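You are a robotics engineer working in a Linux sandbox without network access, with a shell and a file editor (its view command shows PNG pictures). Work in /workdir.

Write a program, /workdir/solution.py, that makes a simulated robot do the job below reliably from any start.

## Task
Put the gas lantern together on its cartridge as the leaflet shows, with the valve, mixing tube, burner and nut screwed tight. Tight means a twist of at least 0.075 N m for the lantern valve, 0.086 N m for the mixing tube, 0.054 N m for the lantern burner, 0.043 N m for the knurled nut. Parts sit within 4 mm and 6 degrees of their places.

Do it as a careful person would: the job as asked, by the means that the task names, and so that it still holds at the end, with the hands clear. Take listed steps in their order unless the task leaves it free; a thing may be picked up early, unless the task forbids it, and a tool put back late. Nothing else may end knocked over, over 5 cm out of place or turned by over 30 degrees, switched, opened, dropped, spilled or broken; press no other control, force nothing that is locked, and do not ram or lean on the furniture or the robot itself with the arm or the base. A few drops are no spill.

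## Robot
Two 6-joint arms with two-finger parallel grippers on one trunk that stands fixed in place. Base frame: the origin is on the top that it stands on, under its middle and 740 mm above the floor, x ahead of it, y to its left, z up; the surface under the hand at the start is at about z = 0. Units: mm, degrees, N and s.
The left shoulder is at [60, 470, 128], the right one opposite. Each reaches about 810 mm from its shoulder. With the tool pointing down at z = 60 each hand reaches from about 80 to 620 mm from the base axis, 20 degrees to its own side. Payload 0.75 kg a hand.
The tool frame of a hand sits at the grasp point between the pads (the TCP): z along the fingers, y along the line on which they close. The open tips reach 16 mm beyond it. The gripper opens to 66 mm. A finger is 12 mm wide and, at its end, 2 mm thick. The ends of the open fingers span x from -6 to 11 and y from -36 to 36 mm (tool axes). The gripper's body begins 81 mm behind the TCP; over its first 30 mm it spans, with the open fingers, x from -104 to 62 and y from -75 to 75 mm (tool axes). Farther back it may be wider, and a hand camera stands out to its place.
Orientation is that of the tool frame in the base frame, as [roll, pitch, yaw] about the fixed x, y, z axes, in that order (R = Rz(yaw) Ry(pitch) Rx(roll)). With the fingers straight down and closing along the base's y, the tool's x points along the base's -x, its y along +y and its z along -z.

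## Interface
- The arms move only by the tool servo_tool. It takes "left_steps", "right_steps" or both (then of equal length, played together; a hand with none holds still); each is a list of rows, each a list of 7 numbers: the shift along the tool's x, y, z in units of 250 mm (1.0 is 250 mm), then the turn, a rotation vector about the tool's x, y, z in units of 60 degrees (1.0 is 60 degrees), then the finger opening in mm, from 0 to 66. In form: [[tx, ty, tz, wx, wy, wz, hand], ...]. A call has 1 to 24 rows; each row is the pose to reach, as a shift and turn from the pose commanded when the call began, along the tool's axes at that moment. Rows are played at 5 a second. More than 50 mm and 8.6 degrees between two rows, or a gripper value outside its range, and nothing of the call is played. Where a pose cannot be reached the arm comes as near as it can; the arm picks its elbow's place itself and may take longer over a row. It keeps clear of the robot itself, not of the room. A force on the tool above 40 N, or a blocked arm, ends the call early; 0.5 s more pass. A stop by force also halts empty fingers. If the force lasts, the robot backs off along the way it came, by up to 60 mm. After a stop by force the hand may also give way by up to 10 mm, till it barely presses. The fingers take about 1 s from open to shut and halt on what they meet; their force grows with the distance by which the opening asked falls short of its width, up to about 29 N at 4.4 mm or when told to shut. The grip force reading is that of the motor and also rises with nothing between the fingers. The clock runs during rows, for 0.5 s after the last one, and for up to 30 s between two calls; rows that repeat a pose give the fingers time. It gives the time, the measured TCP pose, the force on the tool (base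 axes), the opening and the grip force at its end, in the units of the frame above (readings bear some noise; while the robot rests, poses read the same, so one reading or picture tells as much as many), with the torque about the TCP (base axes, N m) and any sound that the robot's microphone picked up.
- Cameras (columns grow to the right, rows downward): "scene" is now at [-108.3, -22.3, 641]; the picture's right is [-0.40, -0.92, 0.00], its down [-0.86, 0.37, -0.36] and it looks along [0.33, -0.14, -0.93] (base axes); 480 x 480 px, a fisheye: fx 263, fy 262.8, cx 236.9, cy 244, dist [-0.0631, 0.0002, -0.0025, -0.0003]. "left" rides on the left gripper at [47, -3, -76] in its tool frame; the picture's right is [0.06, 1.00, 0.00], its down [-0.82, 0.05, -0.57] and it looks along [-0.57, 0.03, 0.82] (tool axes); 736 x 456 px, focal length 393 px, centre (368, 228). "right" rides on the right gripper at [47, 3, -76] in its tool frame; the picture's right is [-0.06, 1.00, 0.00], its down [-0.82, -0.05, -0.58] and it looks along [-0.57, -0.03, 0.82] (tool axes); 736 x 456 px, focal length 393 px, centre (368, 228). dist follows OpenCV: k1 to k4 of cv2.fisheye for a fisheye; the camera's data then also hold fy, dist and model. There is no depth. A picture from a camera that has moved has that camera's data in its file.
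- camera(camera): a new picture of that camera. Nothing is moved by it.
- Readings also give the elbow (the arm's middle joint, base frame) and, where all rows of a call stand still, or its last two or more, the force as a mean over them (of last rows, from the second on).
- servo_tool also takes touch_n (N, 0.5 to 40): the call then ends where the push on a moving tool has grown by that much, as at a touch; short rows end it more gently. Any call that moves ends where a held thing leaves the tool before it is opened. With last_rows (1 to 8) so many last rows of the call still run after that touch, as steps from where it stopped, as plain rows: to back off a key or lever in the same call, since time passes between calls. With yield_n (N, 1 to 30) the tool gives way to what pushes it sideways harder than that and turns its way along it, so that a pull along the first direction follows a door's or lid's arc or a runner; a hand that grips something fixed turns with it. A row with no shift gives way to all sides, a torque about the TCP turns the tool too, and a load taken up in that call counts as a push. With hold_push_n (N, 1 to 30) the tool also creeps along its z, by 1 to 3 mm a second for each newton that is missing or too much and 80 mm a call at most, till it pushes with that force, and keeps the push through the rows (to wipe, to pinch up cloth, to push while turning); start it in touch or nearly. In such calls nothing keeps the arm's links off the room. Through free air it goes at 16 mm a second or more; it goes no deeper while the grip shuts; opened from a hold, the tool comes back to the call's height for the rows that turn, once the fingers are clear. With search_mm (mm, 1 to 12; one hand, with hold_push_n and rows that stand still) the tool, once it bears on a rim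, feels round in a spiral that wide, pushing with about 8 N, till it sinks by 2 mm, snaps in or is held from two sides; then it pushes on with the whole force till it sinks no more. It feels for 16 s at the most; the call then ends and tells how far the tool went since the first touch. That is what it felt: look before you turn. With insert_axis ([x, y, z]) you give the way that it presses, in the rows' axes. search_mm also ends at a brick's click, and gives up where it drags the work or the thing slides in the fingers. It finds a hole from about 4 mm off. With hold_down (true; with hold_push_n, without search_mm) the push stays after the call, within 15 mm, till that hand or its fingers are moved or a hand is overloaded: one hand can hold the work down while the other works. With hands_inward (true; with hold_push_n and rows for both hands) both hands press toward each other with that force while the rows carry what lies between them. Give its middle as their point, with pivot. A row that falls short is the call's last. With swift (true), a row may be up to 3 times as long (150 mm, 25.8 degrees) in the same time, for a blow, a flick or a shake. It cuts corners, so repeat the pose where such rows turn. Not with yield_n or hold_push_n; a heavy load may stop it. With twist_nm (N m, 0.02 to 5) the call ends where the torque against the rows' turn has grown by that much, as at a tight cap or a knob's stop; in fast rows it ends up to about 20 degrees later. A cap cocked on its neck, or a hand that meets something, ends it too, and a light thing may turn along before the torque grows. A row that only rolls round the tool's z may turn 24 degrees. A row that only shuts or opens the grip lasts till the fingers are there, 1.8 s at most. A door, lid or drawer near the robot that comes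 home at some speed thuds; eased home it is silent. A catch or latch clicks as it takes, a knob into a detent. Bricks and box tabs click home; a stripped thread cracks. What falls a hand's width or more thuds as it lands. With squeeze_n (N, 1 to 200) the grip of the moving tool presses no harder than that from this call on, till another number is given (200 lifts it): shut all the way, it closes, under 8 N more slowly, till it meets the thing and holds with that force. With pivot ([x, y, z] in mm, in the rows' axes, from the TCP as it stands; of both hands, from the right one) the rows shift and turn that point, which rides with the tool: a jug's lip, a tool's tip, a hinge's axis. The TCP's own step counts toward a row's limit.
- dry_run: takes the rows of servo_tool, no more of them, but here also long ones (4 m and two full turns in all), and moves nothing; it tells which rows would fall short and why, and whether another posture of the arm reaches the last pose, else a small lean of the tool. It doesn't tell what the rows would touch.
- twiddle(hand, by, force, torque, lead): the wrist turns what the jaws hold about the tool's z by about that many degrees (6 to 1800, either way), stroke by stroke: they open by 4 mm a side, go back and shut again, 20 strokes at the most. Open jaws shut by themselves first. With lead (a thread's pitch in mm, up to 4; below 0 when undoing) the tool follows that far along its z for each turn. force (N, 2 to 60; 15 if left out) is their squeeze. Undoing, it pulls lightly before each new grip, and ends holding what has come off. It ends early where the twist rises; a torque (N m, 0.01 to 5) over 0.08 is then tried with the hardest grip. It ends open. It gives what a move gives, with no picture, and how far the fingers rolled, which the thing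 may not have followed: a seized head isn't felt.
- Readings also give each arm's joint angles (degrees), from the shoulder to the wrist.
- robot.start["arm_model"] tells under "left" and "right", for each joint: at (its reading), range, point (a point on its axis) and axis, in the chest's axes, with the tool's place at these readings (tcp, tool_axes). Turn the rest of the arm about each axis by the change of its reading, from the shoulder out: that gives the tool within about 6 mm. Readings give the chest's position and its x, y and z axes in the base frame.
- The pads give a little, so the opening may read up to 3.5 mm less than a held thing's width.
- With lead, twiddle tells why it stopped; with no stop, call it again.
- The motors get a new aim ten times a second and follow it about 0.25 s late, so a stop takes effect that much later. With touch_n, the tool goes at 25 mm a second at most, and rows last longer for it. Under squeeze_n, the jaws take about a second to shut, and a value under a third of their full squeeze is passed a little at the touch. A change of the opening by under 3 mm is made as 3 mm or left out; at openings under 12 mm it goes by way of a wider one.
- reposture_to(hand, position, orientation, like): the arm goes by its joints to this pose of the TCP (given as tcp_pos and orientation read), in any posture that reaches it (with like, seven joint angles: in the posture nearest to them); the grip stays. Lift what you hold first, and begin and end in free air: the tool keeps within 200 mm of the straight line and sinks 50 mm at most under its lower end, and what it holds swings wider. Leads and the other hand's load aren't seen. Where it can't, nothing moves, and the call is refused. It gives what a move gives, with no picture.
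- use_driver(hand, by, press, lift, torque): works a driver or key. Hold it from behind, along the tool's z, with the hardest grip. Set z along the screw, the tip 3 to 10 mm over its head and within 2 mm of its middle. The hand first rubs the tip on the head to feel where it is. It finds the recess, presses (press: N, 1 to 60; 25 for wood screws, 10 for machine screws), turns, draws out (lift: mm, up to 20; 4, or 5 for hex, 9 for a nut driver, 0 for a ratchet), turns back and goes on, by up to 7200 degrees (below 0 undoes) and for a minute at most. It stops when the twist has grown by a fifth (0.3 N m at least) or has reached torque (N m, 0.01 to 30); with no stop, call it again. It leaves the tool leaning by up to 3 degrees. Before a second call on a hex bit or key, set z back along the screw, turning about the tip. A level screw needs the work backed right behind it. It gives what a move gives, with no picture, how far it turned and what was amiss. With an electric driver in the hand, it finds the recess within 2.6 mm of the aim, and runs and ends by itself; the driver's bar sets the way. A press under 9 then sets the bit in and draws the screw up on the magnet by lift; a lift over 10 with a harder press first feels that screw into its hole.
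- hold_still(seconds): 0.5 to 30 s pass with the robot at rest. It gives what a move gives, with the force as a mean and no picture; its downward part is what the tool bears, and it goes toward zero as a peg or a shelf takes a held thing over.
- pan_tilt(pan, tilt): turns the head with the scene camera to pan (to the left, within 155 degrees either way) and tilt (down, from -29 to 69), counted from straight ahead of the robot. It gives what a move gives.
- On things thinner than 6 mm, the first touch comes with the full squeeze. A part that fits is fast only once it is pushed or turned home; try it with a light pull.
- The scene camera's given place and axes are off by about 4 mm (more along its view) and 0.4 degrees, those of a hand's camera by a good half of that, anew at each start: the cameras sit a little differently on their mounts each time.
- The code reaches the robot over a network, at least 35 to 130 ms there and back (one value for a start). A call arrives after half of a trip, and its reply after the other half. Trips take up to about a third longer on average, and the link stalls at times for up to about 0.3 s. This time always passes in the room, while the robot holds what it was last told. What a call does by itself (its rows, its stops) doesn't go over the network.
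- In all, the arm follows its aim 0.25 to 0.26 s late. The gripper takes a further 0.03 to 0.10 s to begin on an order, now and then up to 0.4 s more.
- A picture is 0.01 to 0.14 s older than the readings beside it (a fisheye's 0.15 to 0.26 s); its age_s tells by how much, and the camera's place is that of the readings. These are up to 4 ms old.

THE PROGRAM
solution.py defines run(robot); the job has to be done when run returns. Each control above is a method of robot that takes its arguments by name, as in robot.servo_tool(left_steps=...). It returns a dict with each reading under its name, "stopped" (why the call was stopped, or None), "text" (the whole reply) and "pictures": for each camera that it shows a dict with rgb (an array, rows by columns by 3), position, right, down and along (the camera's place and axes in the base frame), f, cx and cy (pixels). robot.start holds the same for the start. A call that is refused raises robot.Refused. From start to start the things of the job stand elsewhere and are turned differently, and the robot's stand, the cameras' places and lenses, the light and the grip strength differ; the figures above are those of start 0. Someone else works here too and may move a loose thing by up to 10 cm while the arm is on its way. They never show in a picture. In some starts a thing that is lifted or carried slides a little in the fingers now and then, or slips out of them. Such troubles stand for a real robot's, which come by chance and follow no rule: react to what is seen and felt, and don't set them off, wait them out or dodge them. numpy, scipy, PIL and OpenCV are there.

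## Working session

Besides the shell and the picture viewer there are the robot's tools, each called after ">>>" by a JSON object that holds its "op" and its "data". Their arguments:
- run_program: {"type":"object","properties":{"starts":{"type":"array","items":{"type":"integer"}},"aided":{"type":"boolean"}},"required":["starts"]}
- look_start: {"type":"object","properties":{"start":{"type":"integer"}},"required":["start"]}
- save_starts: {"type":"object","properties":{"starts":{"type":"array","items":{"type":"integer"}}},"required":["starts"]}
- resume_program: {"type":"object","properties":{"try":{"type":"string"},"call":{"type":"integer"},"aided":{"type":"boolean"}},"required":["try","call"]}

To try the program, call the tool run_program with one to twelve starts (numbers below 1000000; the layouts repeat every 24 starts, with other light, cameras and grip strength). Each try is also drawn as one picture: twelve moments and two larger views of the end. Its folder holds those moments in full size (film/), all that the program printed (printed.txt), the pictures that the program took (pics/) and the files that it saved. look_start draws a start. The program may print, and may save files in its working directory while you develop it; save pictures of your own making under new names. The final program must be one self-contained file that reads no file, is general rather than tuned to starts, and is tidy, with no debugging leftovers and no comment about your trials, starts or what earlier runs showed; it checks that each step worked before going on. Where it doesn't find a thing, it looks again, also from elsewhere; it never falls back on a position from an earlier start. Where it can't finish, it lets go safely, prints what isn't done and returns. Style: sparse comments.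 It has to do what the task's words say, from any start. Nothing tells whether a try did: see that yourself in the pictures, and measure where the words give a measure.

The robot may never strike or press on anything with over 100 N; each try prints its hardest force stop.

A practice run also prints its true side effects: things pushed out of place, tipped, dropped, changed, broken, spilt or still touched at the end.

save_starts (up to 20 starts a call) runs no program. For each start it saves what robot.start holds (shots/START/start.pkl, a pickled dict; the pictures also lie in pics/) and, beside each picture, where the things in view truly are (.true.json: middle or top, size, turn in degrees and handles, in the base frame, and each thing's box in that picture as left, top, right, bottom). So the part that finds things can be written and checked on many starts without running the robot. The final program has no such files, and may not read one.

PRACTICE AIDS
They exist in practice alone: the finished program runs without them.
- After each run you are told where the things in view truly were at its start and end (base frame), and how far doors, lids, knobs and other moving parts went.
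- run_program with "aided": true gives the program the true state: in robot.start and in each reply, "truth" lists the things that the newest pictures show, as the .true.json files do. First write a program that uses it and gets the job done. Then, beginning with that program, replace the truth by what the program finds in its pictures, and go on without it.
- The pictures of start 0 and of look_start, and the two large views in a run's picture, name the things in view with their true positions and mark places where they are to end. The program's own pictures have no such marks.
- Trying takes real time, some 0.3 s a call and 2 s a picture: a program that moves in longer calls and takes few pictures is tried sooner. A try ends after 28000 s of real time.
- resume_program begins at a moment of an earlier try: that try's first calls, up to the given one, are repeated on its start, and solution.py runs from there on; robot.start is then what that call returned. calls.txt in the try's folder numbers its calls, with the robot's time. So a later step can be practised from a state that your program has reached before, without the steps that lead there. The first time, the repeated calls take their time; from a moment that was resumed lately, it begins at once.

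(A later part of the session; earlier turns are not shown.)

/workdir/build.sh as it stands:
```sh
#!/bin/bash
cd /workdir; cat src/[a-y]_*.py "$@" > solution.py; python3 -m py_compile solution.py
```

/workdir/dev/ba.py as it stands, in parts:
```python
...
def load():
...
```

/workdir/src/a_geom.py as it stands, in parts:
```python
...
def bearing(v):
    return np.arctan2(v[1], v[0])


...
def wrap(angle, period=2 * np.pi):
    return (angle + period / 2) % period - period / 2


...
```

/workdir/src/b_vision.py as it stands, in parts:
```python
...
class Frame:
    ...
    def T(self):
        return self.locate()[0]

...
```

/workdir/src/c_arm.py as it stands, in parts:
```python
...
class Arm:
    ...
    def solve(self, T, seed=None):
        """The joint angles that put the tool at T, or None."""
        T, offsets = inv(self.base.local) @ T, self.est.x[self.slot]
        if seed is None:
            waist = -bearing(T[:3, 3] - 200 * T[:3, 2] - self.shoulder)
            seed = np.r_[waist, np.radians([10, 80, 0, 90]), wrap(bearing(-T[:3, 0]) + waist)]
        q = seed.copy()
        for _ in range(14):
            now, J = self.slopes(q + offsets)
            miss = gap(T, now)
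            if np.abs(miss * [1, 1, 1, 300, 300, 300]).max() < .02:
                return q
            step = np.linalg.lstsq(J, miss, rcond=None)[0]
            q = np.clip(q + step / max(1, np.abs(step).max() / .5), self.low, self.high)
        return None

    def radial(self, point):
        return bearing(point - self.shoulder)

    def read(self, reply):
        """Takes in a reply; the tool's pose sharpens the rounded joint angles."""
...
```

```bash
cd /workdir && cat src/d_cell.py
```

```text
# ---------------------------------------------------------------- the table

STANDING = spread(0, .15, .1, 0)
CLEAR_EDGES = {'guard': .3, 'globe': .25, 'burner': .33}


class Part(Frame):
    def __init__(self, est, name):
        super().__init__(est)
        self.name, self.shape, self.found, self.leads = name, SHAPES[name], False, []

    @property
    def foot(self):
        return self.T[:3, 3]


def seen_as(T, sigma):
    """The covariance, in a camera's axes, of deviations in the axes of T."""
    M = np.kron(np.eye(2), T[:3, :3]) * sigma
    return M @ M.T


def fit_noise(shape, T):
    """What a fitted pose may be off by through the shape's model."""
    sight, size = T[:3, 3] * .003, max(2 * shape.radius, shape.height)
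    noise = np.diag(np.r_[[.08] * 3, [.12 / size] * 3] ** 2)
    noise[:3, :3] += np.outer(sight, sight)
    return noise


class Cell:
    """The robot and what it knows of the table."""

    def __init__(self, robot):
        self.robot, self.est = robot, Filter()
        self.arms = [Arm(robot, self.est, side) for side in ('left', 'right')]
        self.parts = {name: Part(self.est, name) for name in SHAPES}
        self.cartridge = self.parts['cartridge']
        self.leaflet = self.table = None

    # ---- looking

    def snap(self, arm):
        view = View(self.robot.camera(camera=arm.side)['pictures'][arm.side])
        doubt = np.trace(self.est.P[arm.slot, arm.slot])
        self.est.loosen(arm.tool.slot, np.r_[[150 * doubt] * 3, [doubt / 2] * 3])
        fingers = Fingers(arm.width)
        T, H = self.est.relative(arm.eye, arm.tool)
        if arm.held is None and arm.width > 15:
            fit = self.best_fit(view, fingers, [(T, H @ self.est.P @ H.T + np.diag(spread(.1, .1, .05, .05) ** 2))])
            if fit and fit.score > .45:
                self.est.absorb(arm.eye, arm.tool, fit, np.diag(spread(.2, .2, .15, .15) ** 2), 40)
        view.cover([apply(inv(arm.eye.local), outline) for outline in fingers.outlines])
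        view.maps, view.arm = None, arm
        return view

    def best_fit(self, view, shape, guesses, others=()):
        """The best fit for any of the guesses, each a pose and its covariance."""
        tries = sorted(((score, start, T, cov) for T, cov in guesses
                        for score, start in scan(view, shape, T, cov, others)), key=lambda t: -t[0])
        fits = [Fit(view, shape, start, T, cov, others) for _, start, T, cov in tries[:5]]
        return max((fit for fit in fits if fit.count >= 20), key=lambda fit: fit.merit, default=None)

    def in_front(self, view, part, T):
        """The known parts that may hide a part at T."""
        back, others = inv(view.arm.eye.T), []
        middle = apply(T, part.shape.height / 2 * UP)
        for other in self.parts.values():
            if other.found and other is not part:
                S = back @ other.T
                centre = apply(S, other.shape.height / 2 * UP)
                sizes = sum(np.hypot(p.shape.radius, p.shape.height / 2) / np.linalg.norm(c)
                            for p, c in ((part, middle), (other, centre)))
                if np.linalg.norm(unit(centre) - unit(middle)) < sizes * 1.2:
                    others.append((other.shape, S))
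        return others

    def in_sight(self, view, part, T):
        """The share of a part's edges that the view would show."""
        middle = apply(T, part.shape.height / 2 * UP)
        if middle[2] < 40 or np.abs(view.project(middle) / view.size - .5).max() > .75:
            return 0.
        whole = len(view.outline(part.shape, T, 6)[0])
        return view.outline(part.shape, T, 6, self.in_front(view, part, T))[3].sum() / max(whole, 1)

    def convincing(self, part, fit):
        return fit is not None and fit.score > CLEAR_EDGES.get(part.name, .4)

    def track(self, view, part, slack=spread(2)):
        """Measures a part near where it is expected; slack is how far it may have moved unseen."""
        eye = view.arm.eye
        T, H = self.est.relative(eye, part)
        noise = fit_noise(part.shape, T)
        fit = self.best_fit(view, part.shape, [(T, H @ self.est.P @ H.T + noise + seen_as(T, slack))],
                            self.in_front(view, part, T))
        if not self.convincing(part, fit):
            return None
        if not self.est.absorb(eye, part, fit, noise, 25):
            self.est.loosen(part.slot, slack + spread(.2, .2, .1))
            self.est.absorb(eye, part, fit, noise)
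        return fit

    def discover(self, view, part, spots, reach=14.):
        """Looks for a part standing on the table near any of the spots."""
        eye, guesses = view.arm.eye, []
        sigma = STANDING + spread(reach, yaw=6 * (part.name == 'holder'))
        part.found = False
        for spot in spots:
            for yaw in range(0, 180, 20 if part.name == 'holder' else 180):
                part.put(None, pose(spot, rot(yaw * DEG * UP)), sigma)
                T, H = self.est.relative(eye, part)
                guesses.append((T, H @ self.est.P @ H.T + fit_noise(part.shape, T)))
        fit = self.best_fit(view, part.shape, guesses)
        if not self.convincing(part, fit) or fit.share < .6 or fit.count < 30:
            return None
        T = eye.T @ fit.T
        if self.occupied(T[:3, 3], part.shape.radius - 5):
            return None
        part.put(None, pose(T[:3, 3] * [1, 1, 0], rot(bearing(T[:, 0]) * UP)), sigma * [2, 2, 1, 1, 1, 1])
        part.found = self.est.absorb(eye, part, fit, fit_noise(part.shape, fit.T), 40)
        return fit if part.found else None

    def occupied(self, spot, radius):
        return any(p.found and p.parent is None and np.linalg.norm((p.foot - spot)[:2]) < p.shape.radius + radius
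                   for p in self.parts.values())

    def overview(self, parts):
        """Ranks the places where the scene camera may show each of the parts."""
        view = View(self.robot.camera(camera='scene')['pictures']['scene'])
        back = inv(view.given)
        self.table = np.median(view.tint(apply(back, np.mgrid[0:400:15, -400:400:15, :1].reshape(3, -1).T)), 0)
        if self.leaflet is None:
            self.leaflet = find_leaflet(view, self.table)
        tiles = [np.array([x, y, 0.]) for x in range(-90, 480, 70) for y in range(-490, 491, 70)]
        for part in parts:
            leads = []
            for tile in tiles:
                for yaw in range(0, 90, 30 if part.name == 'holder' else 90):
                    T = back @ pose(tile, rot(yaw * DEG * UP))
                    leads += [(score - .15 * off_colour(view, part.name, S, self.table), (view.given @ S)[:3, 3] * [1, 1, 0])
                              for score, S in scan(view, part.shape, T, seen_as(back, np.array([17, 16, 0, 0, 0, 0])))]
            part.leads = []
            for score, spot in sorted(leads, key=lambda lead: -lead[0]):
                if all(np.linalg.norm(spot - other) > 28 for _, other in part.leads) and self.room(spot[None] + 12 * UP, []) > 5:
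                    part.leads.append((score, spot))

    def survey(self, parts):
        """Looks at the best leads with the hands till the parts are found."""
        for _ in range(24):
            missing = [part for part in parts if not part.found]
            for part in missing:
                part.leads = [(s, spot) for s, spot in part.leads if not self.occupied(spot, part.shape.radius - 8)]
            missing = [part for part in missing if part.leads]
            if not missing:
                break
            part = max(missing, key=lambda p: p.leads[0][0])
            spot = part.leads[0][1]
            arm = self.nearer(spot)
            tried = part.leads[0]
            if self.face(arm, spot + part.shape.height / 2 * UP, 200 + part.shape.height / 2):
                view = self.snap(arm)
                self.refresh(view)
                for other in sorted(missing, key=lambda p: -p.leads[0][0]):
                    self.check_leads(view, other)
            part.leads = [lead for lead in part.leads if lead is not tried]
        return all(part.found for part in parts)

    def check_leads(self, view, part):
        back = inv(view.arm.eye.T)
        near = [lead for lead in part.leads[:40] if np.linalg.norm(apply(back, lead[1])) < 360
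                and self.in_sight(view, part, back @ pose(lead[1])) > .8][:4]
        if near and not self.discover(view, part, [spot for _, spot in near]):
            part.leads = [(score - .1 * any(spot is s for _, s in near), spot) for score, spot in part.leads]
            part.leads.sort(key=lambda lead: -lead[0])

    def refresh(self, view):
        """Measures the known parts on the table that the view shows well; notes those that are gone."""
        back = inv(view.arm.eye.T)
        for part in self.parts.values():
            if part.found and part.parent is None:
                T = back @ part.T
                if np.linalg.norm(T[:3, 3]) < 380 and self.in_sight(view, part, T) > .6:
                    self.track(view, part)

    def calibrate(self, arm):
        """Looks at the cartridge from several sides to learn the arm's errors."""
        part, seen = self.cartridge, 0
        for spin, lean, opening in ((0, 0, 66), (65, 0, 50), (-65, 0, 40), (0, 22, 60), (30, 10, 66), (-30, 10, 66)):
            if seen == 4 or not (part.found or part.leads):
                break
            spot = part.foot if part.found else part.leads[0][1]
            if not self.face(arm, spot + 60 * UP, 250, [spin], [lean, lean + 15], opening):
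                continue
            view = self.snap(arm)
            if (part.found and self.track(view, part)) or self.discover(view, part, [spot]):
                seen += 1
            elif len(part.leads) > 1 and spin < 0:
                part.leads.pop(0)
        if seen < 3:
            raise Trouble('the cartridge was not found')

    # ---- moving

    def nearer(self, point):
        return min(self.arms, key=lambda arm: np.linalg.norm((point - arm.shoulder)[:2]))

    def obstacles(self, *ignored):
        """Upright cylinders (x, y, radius, foot, top) around everything that stands about."""
        rows = [(*arm.shoulder[:2], radius, 0, top) for arm in self.arms for radius, top in ((100, 45), (60, 165))]
        for part in self.parts.values():
            if part in ignored or any(part is arm.held for arm in self.arms):
                continue
            if part.found:
                x, y, z = part.foot
                steps = STEPS.get(part.name, [(part.shape.radius, part.shape.height)])
                rows += [(x, y, radius, z, z + top) for radius, top in steps]
            elif part.leads:
                rows.append((*part.leads[0][1][:2], part.shape.radius + 12, 0, part.shape.height))
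        return rows

    def room(self, P, obstacles):
        """The least distance of the points from the obstacles, the mast and the leaflet."""
        least = np.min(np.hypot(P[:, 0] + .25 * P[:, 2], P[:, 1]) - 42)
        if self.leaflet is not None:
            x, y, z = apply(inv(self.leaflet), P).T
            least = min(least, np.max([np.abs(x) - 218, .45 * z - .89 * y - 8, y - 200, z - 272], 0).min())
        if obstacles:
            x, y, radius, foot, top = np.array(obstacles).T[:, :, None]
            aside, above = np.hypot(P[:, 0] - x, P[:, 1] - y) - radius, np.maximum(P[:, 2] - top, foot - P[:, 2])
            least = min(least, np.maximum(aside, above).min())
        return least

    def hull(self, arm, opening=None):
        """Points that outline a hand with its load, in the tool frame."""
        if arm.held is None:
            return arm.body(opening)
        shape = arm.held.shape
        load = np.vstack([CIRCLE * shape.radius + z * shape.height * UP for z in (0, .5, 1)] + [[0, 0, 0]])
        return np.vstack([arm.body(arm.width), apply(arm.held.local, load)])

    def travel(self, arm, T, opening=None):
        """Takes the hand to T through free air, by the way that leaves most room."""
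        goal = arm.solve(T)
        if goal is None:
            raise Trouble('out of reach')
        for other in self.arms:
            if other is not arm:
                self.park(other)
        hull, obstacles = self.hull(arm, max(arm.opening, opening or 0)), self.obstacles()

        def room(q):
            P = apply(arm.at(q), hull)
            return min(self.room(P, obstacles), P[:, 2].min())

        def stations(q):
            S, found = arm.at(q), [[]]
            inward = -toward(arm.radial(S[:3, 3]))
            for up, back in ((50, 0), (110, 0), (0, 110), (50, 130), (180, 0), (110, 200)):
                via = arm.solve(pose(up * UP + back * inward) @ S, q)
                if via is not None:
                    found.append([via])
            return found

        def length(path):
            return sum(np.abs(b - a)[:5].max() for a, b in zip(path, path[1:]))

        ends, best = (room(arm.q), room(goal)), (-np.inf, None)
        for path in sorted(([arm.q] + a + b + [goal] for a in stations(arm.q) for b in stations(goal)), key=length):
            way = np.vstack([np.linspace(a, b, int(np.abs(b - a).max() / (3 * DEG)) + 2)[1:] for a, b in zip(path, path[1:])])
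            spare = np.inf
            for q in way:
                wanted = min(35, *(end + 60 * np.abs(q - e)[:5].max() for end, e in zip(ends, (arm.q, goal))))
                spare = min(spare, room(q) - wanted)
                if spare < best[0]:
                    break
            if spare > best[0]:
                best = (spare, path)
            if spare > -3:
                break
        path = best[1]
        ease = goal + (path[-2] - goal) * min(.5, 1.2 * DEG / np.abs(path[-2] - goal).max(initial=1e-6))
        arm.parked = False
        if arm.follow(path[1:-1] + [ease, goal], opening):
            raise Trouble('the arm was stopped on its way')

    def park(self, arm):
        if not arm.parked:
            arm.parked = True
            others = [(other, other.parked) for other in self.arms if other is not arm]
            for other, _ in others:
                other.parked = True
            self.travel(arm, pose(arm.shoulder * [1, 1, 0] + [190, 0, 250], hand_axes(0)))
            for other, parked in others:
                other.parked = parked
            arm.parked = True

    def face(self, arm, point, distance, spins=(0, 40, -40, 80, -80), leans=(0, 15, 30), opening=66):
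        """Takes the camera to where it shows a point between the fingers; tells whether there is such a place."""
        hull, obstacles = self.hull(arm, opening), self.obstacles()
        target = arm.eye.local[:3, 3] + distance * np.array([-.42, 0, .91])
        for lean in leans:
            for spin in spins:
                R = hand_axes(arm.radial(point) + spin * DEG, lean * DEG)
                T = pose(point - R @ target, R)
                if self.room(apply(T, hull), obstacles) > 25 and arm.solve(T) is not None:
                    self.travel(arm, T, opening)
                    return True
        return False


STEPS = {'cartridge': [(76, 10), (57, 62), (42, 78), (18, 86), (5, 95)], 'valve': [(36, 26), (16, 30), (8, 44)],
         'holder': [(31, 12), (7, 25)], 'tube': [(14, 28), (7, 55)], 'burner': [(12, 19), (3, 94)],
         'shield': [(33, 3), (11, 14)], 'hood': [(47, 5), (32, 9), (18, 25)]}
```

```bash
cd /workdir && cat src/z_debug.py dev/x1.py
```

```text
# ================================================================ debug only
import pickle, time, os
np.set_printoptions(suppress=True, precision=2, linewidth=220)
NAMES={'cartridge':'gas cartridge','valve':'lantern valve','holder':'jet holder','seat':'globe seat','tube':'mixing tube','burner':'lantern burner','mantle':'mesh mantle','guard':'wire guard','globe':'glass globe','shield':'heat shield','hood':'lantern hood','nut':'knurled nut','jet':'gas jet'}
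LOGF=open('log.txt','w')
def log(*a):
    print('[%d]'%Spy.n,*a,file=LOGF,flush=True)
class Spy:
    n=0; pic=0; truth={}
    def __init__(s,r): s.r=r; s.start=r.start; s.Refused=r.Refused; s.take(r.start)
    def take(s,out):
        for t in out.get('truth') or []: Spy.truth[t['name']]=dict(t,call=Spy.n)
    def __getattr__(s,k):
        f=getattr(s.r,k)
        def call(**kw):
            out=f(**kw); Spy.n+=1; s.take(out)
            if k=='camera': Spy.pic+=1
            else:
                extra=[l for l in out['text'].split('\n') if l and l.split(':')[0] not in out]
                if extra or out.get('stopped'): log('   REPLY',k,out.get('stopped'),extra)
            return out
        return call
def tru(name):
    t=Spy.truth.get(NAMES[name]); return t and (t['centre'],t['foot_top_z'],'yaw',t['yaw'],'tilt',t['tilt'],'@',t['call'])
_snap=Cell.snap; _best=Cell.best_fit; _absorb=Filter.absorb
CUR={}
def flush():
    if CUR: cv2.imwrite('v%03d.jpg'%CUR['n'],CUR['im'][...,::-1],[cv2.IMWRITE_JPEG_QUALITY,88]); CUR.clear()
def snap(self,arm):
    flush(); return _snap(self,arm)
def best_fit(self,view,shape,guesses,others=(),**kw):
    t0=time.process_time(); fit=_best(self,view,shape,guesses,others,**kw); name=next((n for n,s in SHAPES.items() if s is shape),'fingers')
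    if not CUR: CUR.update(n=Spy.n,im=cv2.resize(np.clip(view.rgb*1.3,0,255).astype(np.uint8),None,fx=2,fy=2,interpolation=cv2.INTER_CUBIC))
    if fit:
        X,u,_,seen=view.outline(shape,fit.T,4,others)
        for x in (u[seen]+.5)*2-.5: cv2.circle(CUR['im'],(int(x[0]*8),int(x[1]*8)),7,(255,0,255) if fit.score>.4 else (0,255,255),-1,cv2.LINE_AA,3)
        fit.tag='%s score %.2f n %d share %.2f d %.0f (%.1fs)'%(name,fit.score,fit.count,fit.share,np.linalg.norm(fit.T[:3,3]),time.process_time()-t0)
        if name!='fingers': log('   fit',fit.tag)
    else: log('   fit',name,'none')
    return fit
def absorb(self,eye,frame,fit,noise,gate=np.inf):
    T=self.relative(eye,frame)[0]; ok=_absorb(self,eye,frame,fit,noise,gate); d=gap(self.relative(eye,frame)[0],T); R=eye.T[:3,:3]
    if hasattr(frame,'name') or not ok: log('      ->',getattr(frame,'name',fit.tag),ok,'surprise %.1f'%self.surprise,'moved',R@d[:3],R@d[3:]/DEG)
    return ok
Cell.snap=snap; Cell.best_fit=best_fit; Filter.absorb=absorb
def state(c):
    for a in c.arms:
        sd=np.sqrt(np.diag(c.est.P)); k=np.r_[1,1,1,[1/DEG]*3]
        log(a.side,'off',c.est.x[a.slot]/DEG,'sd',sd[a.slot]/DEG,'base',c.est.x[a.base.slot]*k,'eye',c.est.x[a.eye.slot]*k,'sd',sd[a.eye.slot]*k)
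    for p in c.parts.values():
        if p.found: log(p.name,p.foot,tru(p.name))
def checkpoint(c,tag):
    r=c.robot; c.robot=None
    for a in c.arms: a.robot=None; a.reply={k:v for k,v in a.reply.items() if k!='pictures'}
    class P(pickle.Pickler):
        def persistent_id(s,o):
            if isinstance(o,type) and o.__name__ in ('Cell','Job','Arm','Part','Frame','Filter'): return 'c:'+o.__name__
            for n,sh in SHAPES.items():
                if o is sh: return 's:'+n
    with open('cp_%s.pkl'%tag,'wb') as f: P(f).dump((Spy.n,c))
    log('CHECKPOINT',tag); c.robot=r
    for a in c.arms: a.robot=r
def restore(data,robot):
    import io,base64,zlib
    class U(pickle.Unpickler):
        def persistent_load(s,k): return globals()[k[2:]] if k[0]=='c' else SHAPES[k[2:]]
    Spy.n,c=U(io.BytesIO(zlib.decompress(base64.b64decode(data)))).load(); c.robot=robot
    for a in c.arms: a.robot=robot
    return c
def run(robot):
    robot=Spy(robot); c=Cell(robot)
    try:
        for a in c.arms: c.park(a)
        todo=[p for p in c.parts.values() if p.name!='jet']
        c.overview(todo); log('leaflet',c.leaflet[:3,3] if c.leaflet is not None else None,'cpu',time.process_time())
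        for a in c.arms: c.calibrate(a); state(c)
        log('survey',c.survey(todo),'cpu',time.process_time()); state(c)
        checkpoint(c,'survey')
    finally: flush()
```

View /workdir/runs/010_start0/v014.jpg

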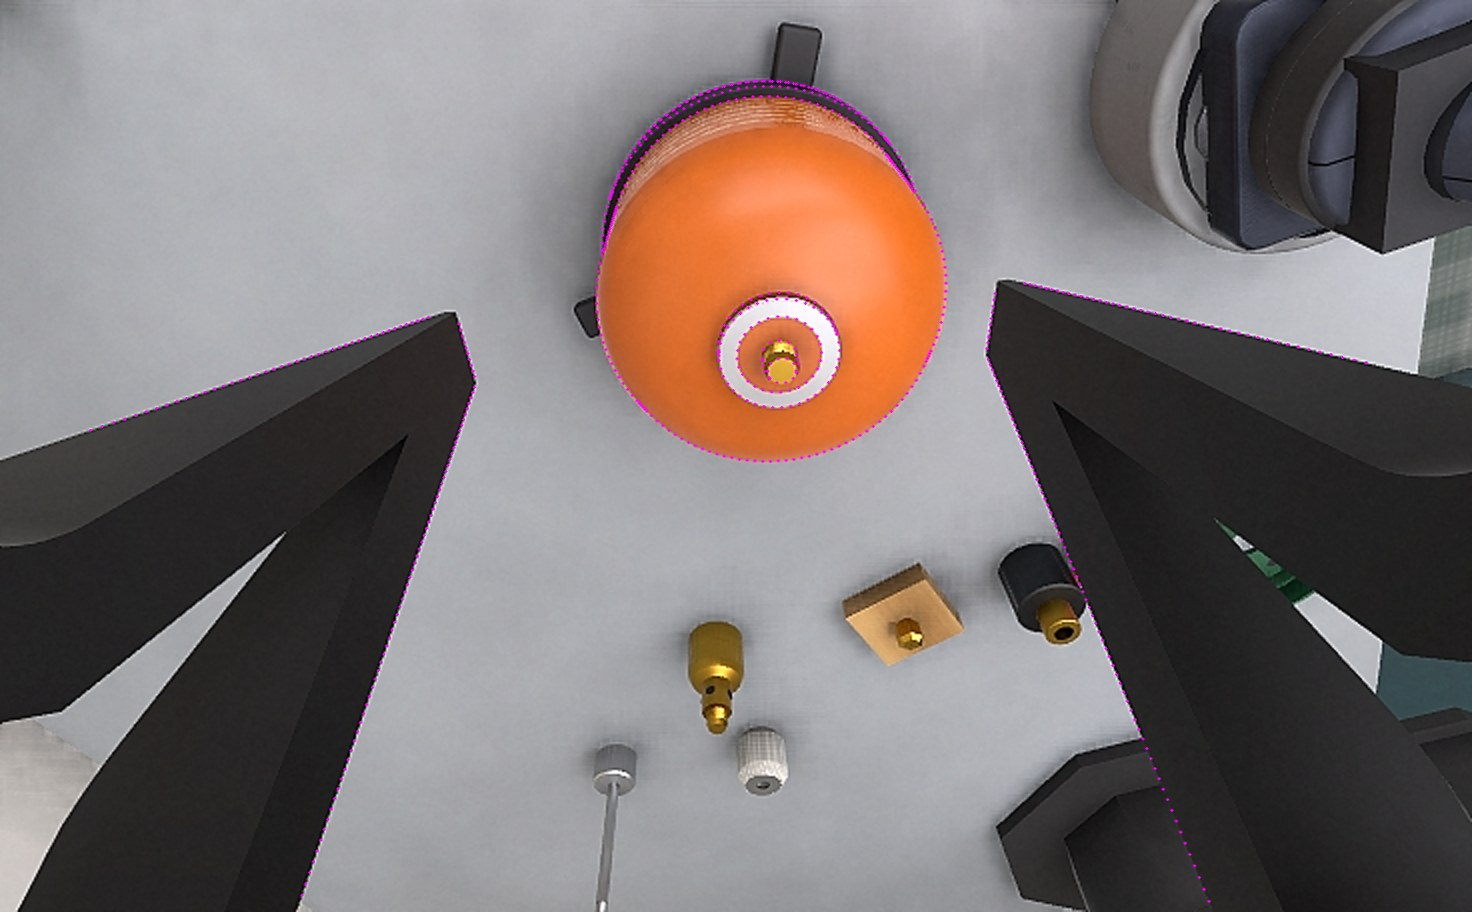

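```bash
cd /workdir && cat runs/010_start10/log.txt; cat runs/010_start0/printed.txt | tail -20; sed -n 1,60p shots/0/pics/000_scene.true.json | head -c 3000
```

```text
[3] leaflet [-104.   71.    0.] cpu 8.933542265
[5]    fit cartridge score 0.75 n 471 share 1.00 d 306 (0.2s)
[5]       -> cartridge True surprise 0.7 moved [ 0.02 -0.1   3.18] [-1.8  -0.39  0.03]
[7]    fit cartridge score 0.70 n 462 share 0.91 d 303 (0.1s)
[7]       -> cartridge True surprise 3.9 moved [-4.11 -5.13  0.89] [1.03 0.79 5.15]
[9]    fit cartridge score 0.69 n 536 share 1.00 d 295 (0.1s)
[9]       -> cartridge True surprise 1.8 moved [ 0.52  1.31 -0.4 ] [0.01 0.04 0.17]
[11]    fit cartridge score 0.71 n 507 share 1.00 d 302 (0.1s)
[11]       -> cartridge True surprise 0.2 moved [-0.13  0.01  0.07] [ 0.02  0.02 -0.04]
[11] left off [-0.02  0.34 -0.3  -0.17  1.75 -5.46] sd [0.59 0.21 0.23 0.17 0.22 0.4 ] base [ 0.28 -0.06 -0.03  0.    0.11  0.  ] eye [-2.18  0.99 -1.44  0.12 -0.15  0.03] sd [0.14 0.16 0.12 0.07 0.07 0.08]
[11] right off [0. 0. 0. 0. 0. 0.] sd [0.6 0.6 0.6 1.5 2.5 3. ] base [0. 0. 0. 0. 0. 0.] eye [0. 0. 0. 0. 0. 0.] sd [2.   2.   2.5  0.25 0.25 0.25]
[11] cartridge [ 126.49 -100.66    0.  ] ([121.0, -100.0, 48.0], [0.0, 95.0], 'yaw', 90.0, 'tilt', 0, '@', 11)
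[14]    fit cartridge score 0.73 n 489 share 1.00 d 298 (0.1s)
[14]       -> cartridge True surprise 1.5 moved [ 10.04 -12.12  -1.26] [-1.96 -0.47 -0.26]
Traceback (most recent call last):
  File "solution.py", line 1032, in run
    for a in c.arms: c.calibrate(a); state(c)
                     ~~~~~~~~~~~^^^
  File "solution.py", line 841, in calibrate
    raise Trouble('the cartridge was not found')
<run_path>.Trouble: the cartridge was not found
{"time_s": 0.0, "things": [{"name": "globe seat", "centre": [1.0, 225.0, 8.0], "size": [84.0, 84.0, 15.0], "yaw": -90.0, "tilt": 0, "foot_top_z": [0.0, 15.0], "box": [112, 315, 148, 352]}, {"name": "mesh mantle", "centre": [272.0, 276.0, 15.0], "size": [28.0, 28.0, 30.0], "yaw": -87.0, "tilt": 0, "foot_top_z": [0.0, 30.0], "box": [85, 244, 96, 255]}, {"name": "wire guard", "centre": [267.0, -214.0, 36.0], "size": [76.0, 76.0, 72.0], "yaw": -82.0, "tilt": 0, "foot_top_z": [0.0, 72.0], "box": [231, 164, 260, 200]}, {"name": "glass globe", "centre": [265.0, -318.0, 50.0], "size": [60.0, 60.0, 100.0], "yaw": -88.0, "tilt": 0, "foot_top_z": [0.0, 100.0], "box": [266, 150, 292, 188]}, {"name": "heat shield", "centre": [125.0, -134.0, 7.0], "size": [66.0, 66.0, 14.0], "yaw": -90.0, "tilt": 0, "foot_top_z": [0.0, 14.0], "box": [227, 229, 252, 252]}, {"name": "lantern hood", "centre": [150.0, -314.0, 13.0], "size": [94.0, 94.0, 25.0], "yaw": -77.0, "tilt": 0, "foot_top_z": [0.0, 25.0], "box": [277, 195, 309, 225]}, {"name": "lantern valve", "centre": [93.0, 201.0, 22.0], "size": [32.0, 51.0, 44.0], "yaw": -87.0, "tilt": 0, "foot_top_z": [0.0, 44.0], "box": [117, 288, 132, 309]}, {"name": "mixing tube", "centre": [265.0, 188.0, 28.0], "size": [28.0, 28.0, 55.0], "yaw": -87.0, "tilt": 0, "foot_top_z": [0.0, 55.0], "box": [108, 233, 121,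 247]}, {"name": "lantern burner", "centre": [356.0, 257.0, 47.0], "size": [24.0, 24.0, 94.0], "yaw": -89.0, "tilt": 0, "foot_top_z": [0.0, 94.0], "box": [78, 209, 97, 229]}, {"name": "knurled nut", "centre": [13.0, -180.0, 10.0], "size": [26.0, 26.0, 20.0], "yaw": -110.0, "tilt": 0, "foot_top_z": [0.0, 20.0], "box": [268, 264, 279, 277]}, {"name": "gas cartridge", "centre": [178.0, 0.0, 48.0], "size": [135.0, 131.0, 95.0], "yaw": -90.0, "tilt": 0, "foot_top_z": [0.0, 95.0], "box": [161, 217, 214, 269]}, {"name": "lantern leaflet", "centre": [433.0, -369.0, 133.0], "size": [420.0, 193.0, 265.0], "yaw": -89.0, "tilt": 0, "foot_top_z": [0.0, 265.0], "box": [185, 57, 338, 182]}, {"name": "jet holder", "centre": [169.0, 204.0, 6.0], "size": [44.0, 44.0, 12.0], "yaw": -77.0, "tilt": 0, "foot_top_z": [0.0, 12.0], "box": [109, 261, 130, 285]}]}
```

```bash
cd /workdir && python3 -c "
import pickle,numpy as np
np.set_printoptions(suppress=True,precision=3,linewidth=200)
s=pickle.load(open('shots/0/start.pkl','rb'))
for side in ('left','right'):
    m=s['arm_model'][side]
    for k in m: print(side,k,np.array(m[k]))
print(s['text'][:1500])
"
```

```text
left at [ 54.22  31.4    0.    41.84  -0.01 107.61  54.15]
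left range [[-175.  175.]
 [-104.   70.]
 [   0.    0.]
 [   2.  178.]
 [-175.  175.]
 [-105.  126.]
 [-175.  175.]]
left point [[ 60.  470.  -48. ]
 [ 60.  470.    0. ]
 [ 60.  470.    0. ]
 [181.1 302.  225.1]
 [293.1 146.6 282.8]
 [349.   68.9 311.6]
 [348.2  70.2 206.9]]
left axis [[ 0.     0.    -1.   ]
 [ 0.811  0.585  0.   ]
 [ 0.     0.     0.   ]
 [ 0.811  0.585  0.   ]
 [-0.56   0.777 -0.288]
 [ 0.811  0.585  0.   ]
 [ 0.008 -0.012  1.   ]]
left slides [False False False False False False False]
left tcp [347.4  71.3 111.9]
left tool_axes [[-1.     0.     0.008]
 [ 0.001  1.     0.012]
 [-0.008  0.012 -1.   ]]
right at [50.74 10.88  0.   73.35 -0.04 96.51 50.69]
right range [[-175.  175.]
 [-104.   70.]
 [   0.    0.]
 [   2.  178.]
 [-175.  175.]
 [-105.  126.]
 [-175.  175.]]
right point [[  60.  -470.   -48. ]
 [  60.  -470.     0. ]
 [  60.  -470.     0. ]
 [ 132.9 -380.9  283.4]
 [ 258.8 -226.8  303.5]
 [ 321.7 -149.8  313.5]
 [ 320.9 -150.9  208.8]]
right axis [[ 0.     0.     1.   ]
 [-0.774  0.633  0.   ]
 [ 0.     0.     0.   ]
 [-0.774  0.633  0.   ]
 [ 0.63   0.77   0.101]
 [-0.774  0.633 -0.001]
 [-0.008 -0.01  -1.   ]]
right slides [False False False False False False False]
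right tcp [ 320.3 -151.8  113.8]
right tool_axes [[-1.     0.     0.007]
 [ 0.     1.    -0.01 ]
 [-0.007 -0.01  -1.   ]]
time_s: 0.0
left_tcp_pos: [347.4, 71.4, 239.9]
left_orientation: [179.3, -0.4, -180.0]
left_ft_force: [0.2, 0.0, 1.0]
left_wrist_torque: [0.0, 0.02, 0.03]
left_gripper_width: 66.0
left_gripper_force: 0.1
left_joint angles: [54.2, 31.4, 0.0, 41.8, 0.0, 107.6, 54.1]
left_elbow: [181.2, 302.1, 353.1]
right_tcp_pos: [320.3, -151.8, 241.9]
right_orientation: [-179.4, -0.4, -180.0]
right_ft_force: [-0.5, -0.3, 0.5]
right_wrist_torque: [-0.01, -0.01, 0.01]
right_gripper_width: 66.0
right_gripper_force: 0.0
right_joint angles: [50.7, 10.9, 0.0, 73.3, 0.0, 96.5, 50.7]
right_elbow: [133.1, -380.9, 411.0]
chest position: [-0.0, 0.1, 128.1]
chest axes: [[1.0, 0.0, 0.0], [0.0, 1.0, 0.0], [0.0, 0.0, 1.0]]
head pan, tilt: [-23.3, 68.8]
```

View /workdir/runs/010_start0/film.png

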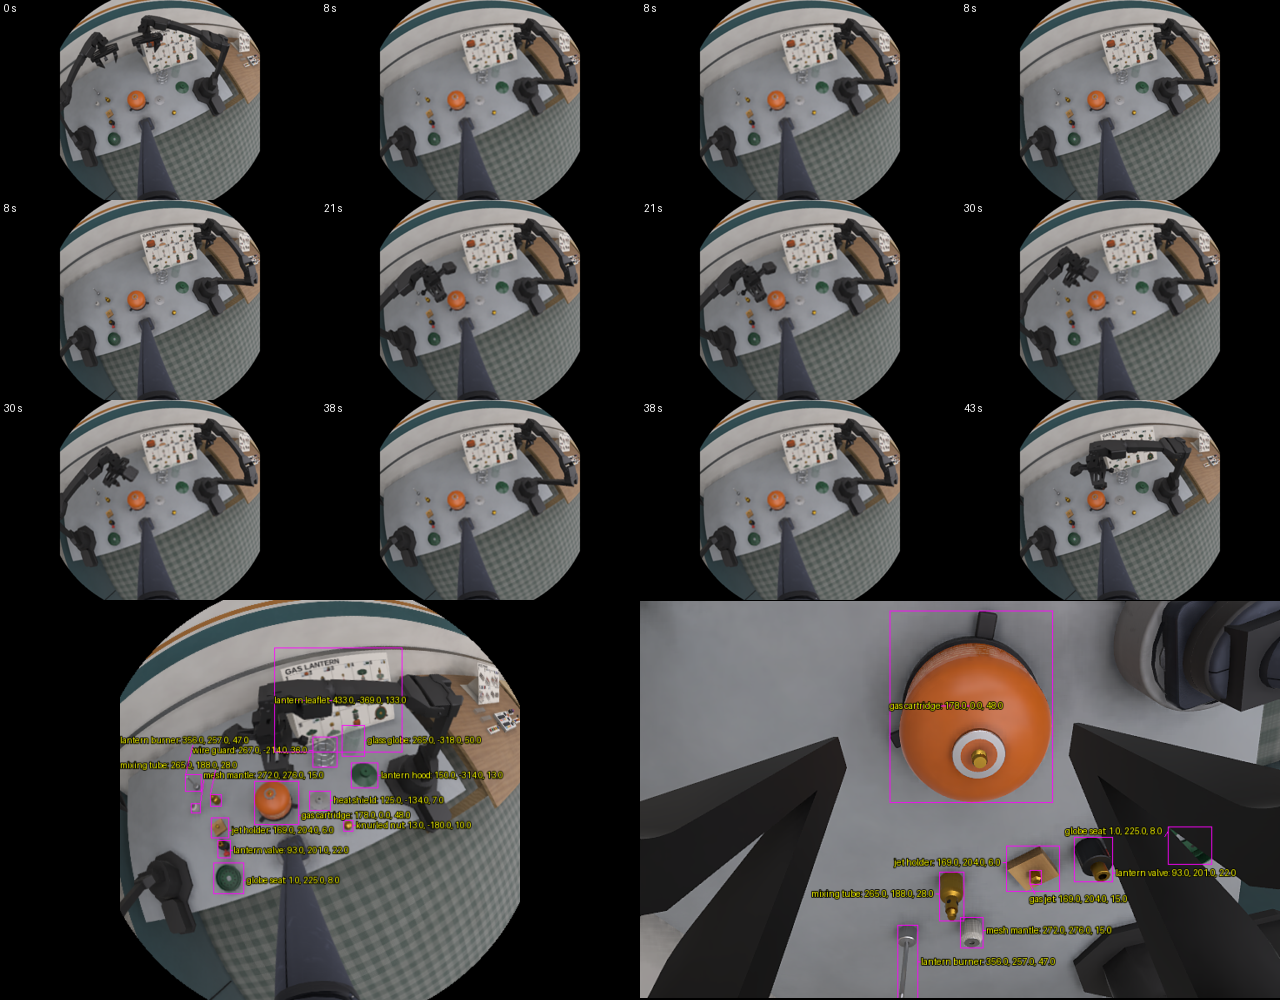

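```bash
cd /workdir && python3 - <<'E'
import re
p='src/c_arm.py'; s=open(p).read()
s=s.replace("""            waist = -bearing(T[:3, 3] - 200 * T[:3, 2] - self.shoulder)
            seed = np.r_[waist, np.radians([10, 80, 0, 90]), wrap(bearing(-T[:3, 0]) + waist)]
""","""            waist, sense = self.radial(T[:3, 3] - 200 * T[:3, 2]), self.axes[0, 2]
            seed = np.r_[sense * waist, np.radians([10, 80, 0, 90]), sense * wrap(waist - bearing(-T[:3, 0]))]
""")
open(p,'w').write(s)
E
./build.sh src/z_debug.py dev/x1.py
```

```text
(no output)
```

>>> {"op": "run_program", "data": {"starts": [0,10], "aided": true}}

```text
start 0: the program ran to its end; ended at 231 s after 90 calls; force stops 0; side effects: none; picture: runs/011_start0/film.png
truly, at the start (base frame, mm): globe seat middle [1.0, 225.0, 8.0], turned -90.0 degrees; mesh mantle middle [272.0, 276.0, 15.0], turned -87.0 degrees; wire guard middle [267.0, -214.0, 36.0], turned -82.0 degrees; glass globe middle [265.0, -318.0, 50.0], turned -88.0 degrees; heat shield middle [125.0, -134.0, 7.0], turned -90.0 degrees; lantern hood middle [150.0, -314.0, 13.0], turned -77.0 degrees; lantern valve middle [93.0, 201.0, 22.0], turned -87.0 degrees; mixing tube middle [265.0, 188.0, 28.0], turned -87.0 degrees; lantern burner middle [356.0, 257.0, 47.0], turned -89.0 degrees; knurled nut middle [13.0, -180.0, 10.0], turned -110.0 degrees; gas cartridge middle [178.0, 0.0, 48.0], turned -90.0 degrees; lantern leaflet middle [433.0, -369.0, 133.0], turned -89.0 degrees; jet holder middle [169.0, 204.0, 6.0], turned -77.0 degrees
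truly, at the end (base frame, mm): globe seat middle [1.0, 225.0, 8.0], turned -90.0 degrees; mesh mantle middle [272.0, 276.0, 15.0], turned -87.0 degrees; wire guard middle [267.0, -214.0, 36.0], turned -82.0 degrees; glass globe middle [265.0, -318.0, 50.0], turned -88.0 degrees; heat shield middle [125.0, -134.0, 7.0], turned -90.0 degrees; lantern hood middle [150.0, -314.0, 13.0], turned -77.0 degrees; lantern valve middle [93.0, 201.0, 22.0], turned -87.0 degrees; mixing tube middle [236.0, 124.0, 28.0], turned -83.0 degrees; lantern burner middle [356.0, 257.0, 47.0], turned -89.0 degrees; knurled nut middle [13.0, -180.0, 10.0], turned -110.0 degrees; lantern leaflet middle [433.0, -369.0, 133.0], turned -89.0 degrees; jet holder middle [169.0, 204.0, 6.0], turned -77.0 degrees; gas cartridge middle [178.0, 0.0, 48.0], turned -90.0 degrees

start 10: the program ran to its end; ended at 95 s after 36 calls; force stops 0; side effects: none; picture: runs/011_start10/film.png
truly, at the start (base frame, mm): globe seat middle [290.0, -355.0, 8.0], turned 128.0 degrees; mesh mantle middle [191.0, -416.0, 15.0], turned 66.0 degrees; wire guard middle [63.0, 116.0, 36.0], turned 81.0 degrees; glass globe middle [-5.0, 229.0, 50.0], turned 97.0 degrees; heat shield middle [217.0, 22.0, 7.0], turned 86.0 degrees; lantern hood middle [225.0, 190.0, 13.0], turned 122.0 degrees; lantern valve middle [232.0, -250.0, 22.0], turned 66.0 degrees; mixing tube middle [21.0, -286.0, 28.0], turned 104.0 degrees; lantern burner middle [-33.0, -268.0, 47.0], turned 114.0 degrees; knurled nut middle [322.0, -10.0, 10.0], turned 52.0 degrees; gas cartridge middle [121.0, -100.0, 48.0], turned 90.0 degrees; jet holder middle [27.0, -228.0, 6.0], turned 78.0 degrees
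truly, at the end (base frame, mm): gas jet middle [27.0, -228.0, 15.0], turned 78.0 degrees; globe seat middle [290.0, -355.0, 8.0], turned 128.0 degrees; mesh mantle middle [191.0, -416.0, 15.0], turned 66.0 degrees; wire guard middle [63.0, 116.0, 36.0], turned 81.0 degrees; glass globe middle [-5.0, 229.0, 50.0], turned 97.0 degrees; heat shield middle [217.0, 22.0, 7.0], turned 86.0 degrees; lantern hood middle [225.0, 190.0, 13.0], turned 122.0 degrees; lantern valve middle [232.0, -250.0, 22.0], turned 66.0 degrees; mixing tube middle [21.0, -286.0, 28.0], turned 104.0 degrees; lantern burner middle [-33.0, -268.0, 47.0], turned 114.0 degrees; knurled nut middle [322.0, -10.0, 10.0], turned 52.0 degrees; jet holder middle [27.0, -228.0, 6.0], turned 78.0 degrees; gas cartridge middle [121.0, -100.0, 48.0], turned 90.0 degrees
```

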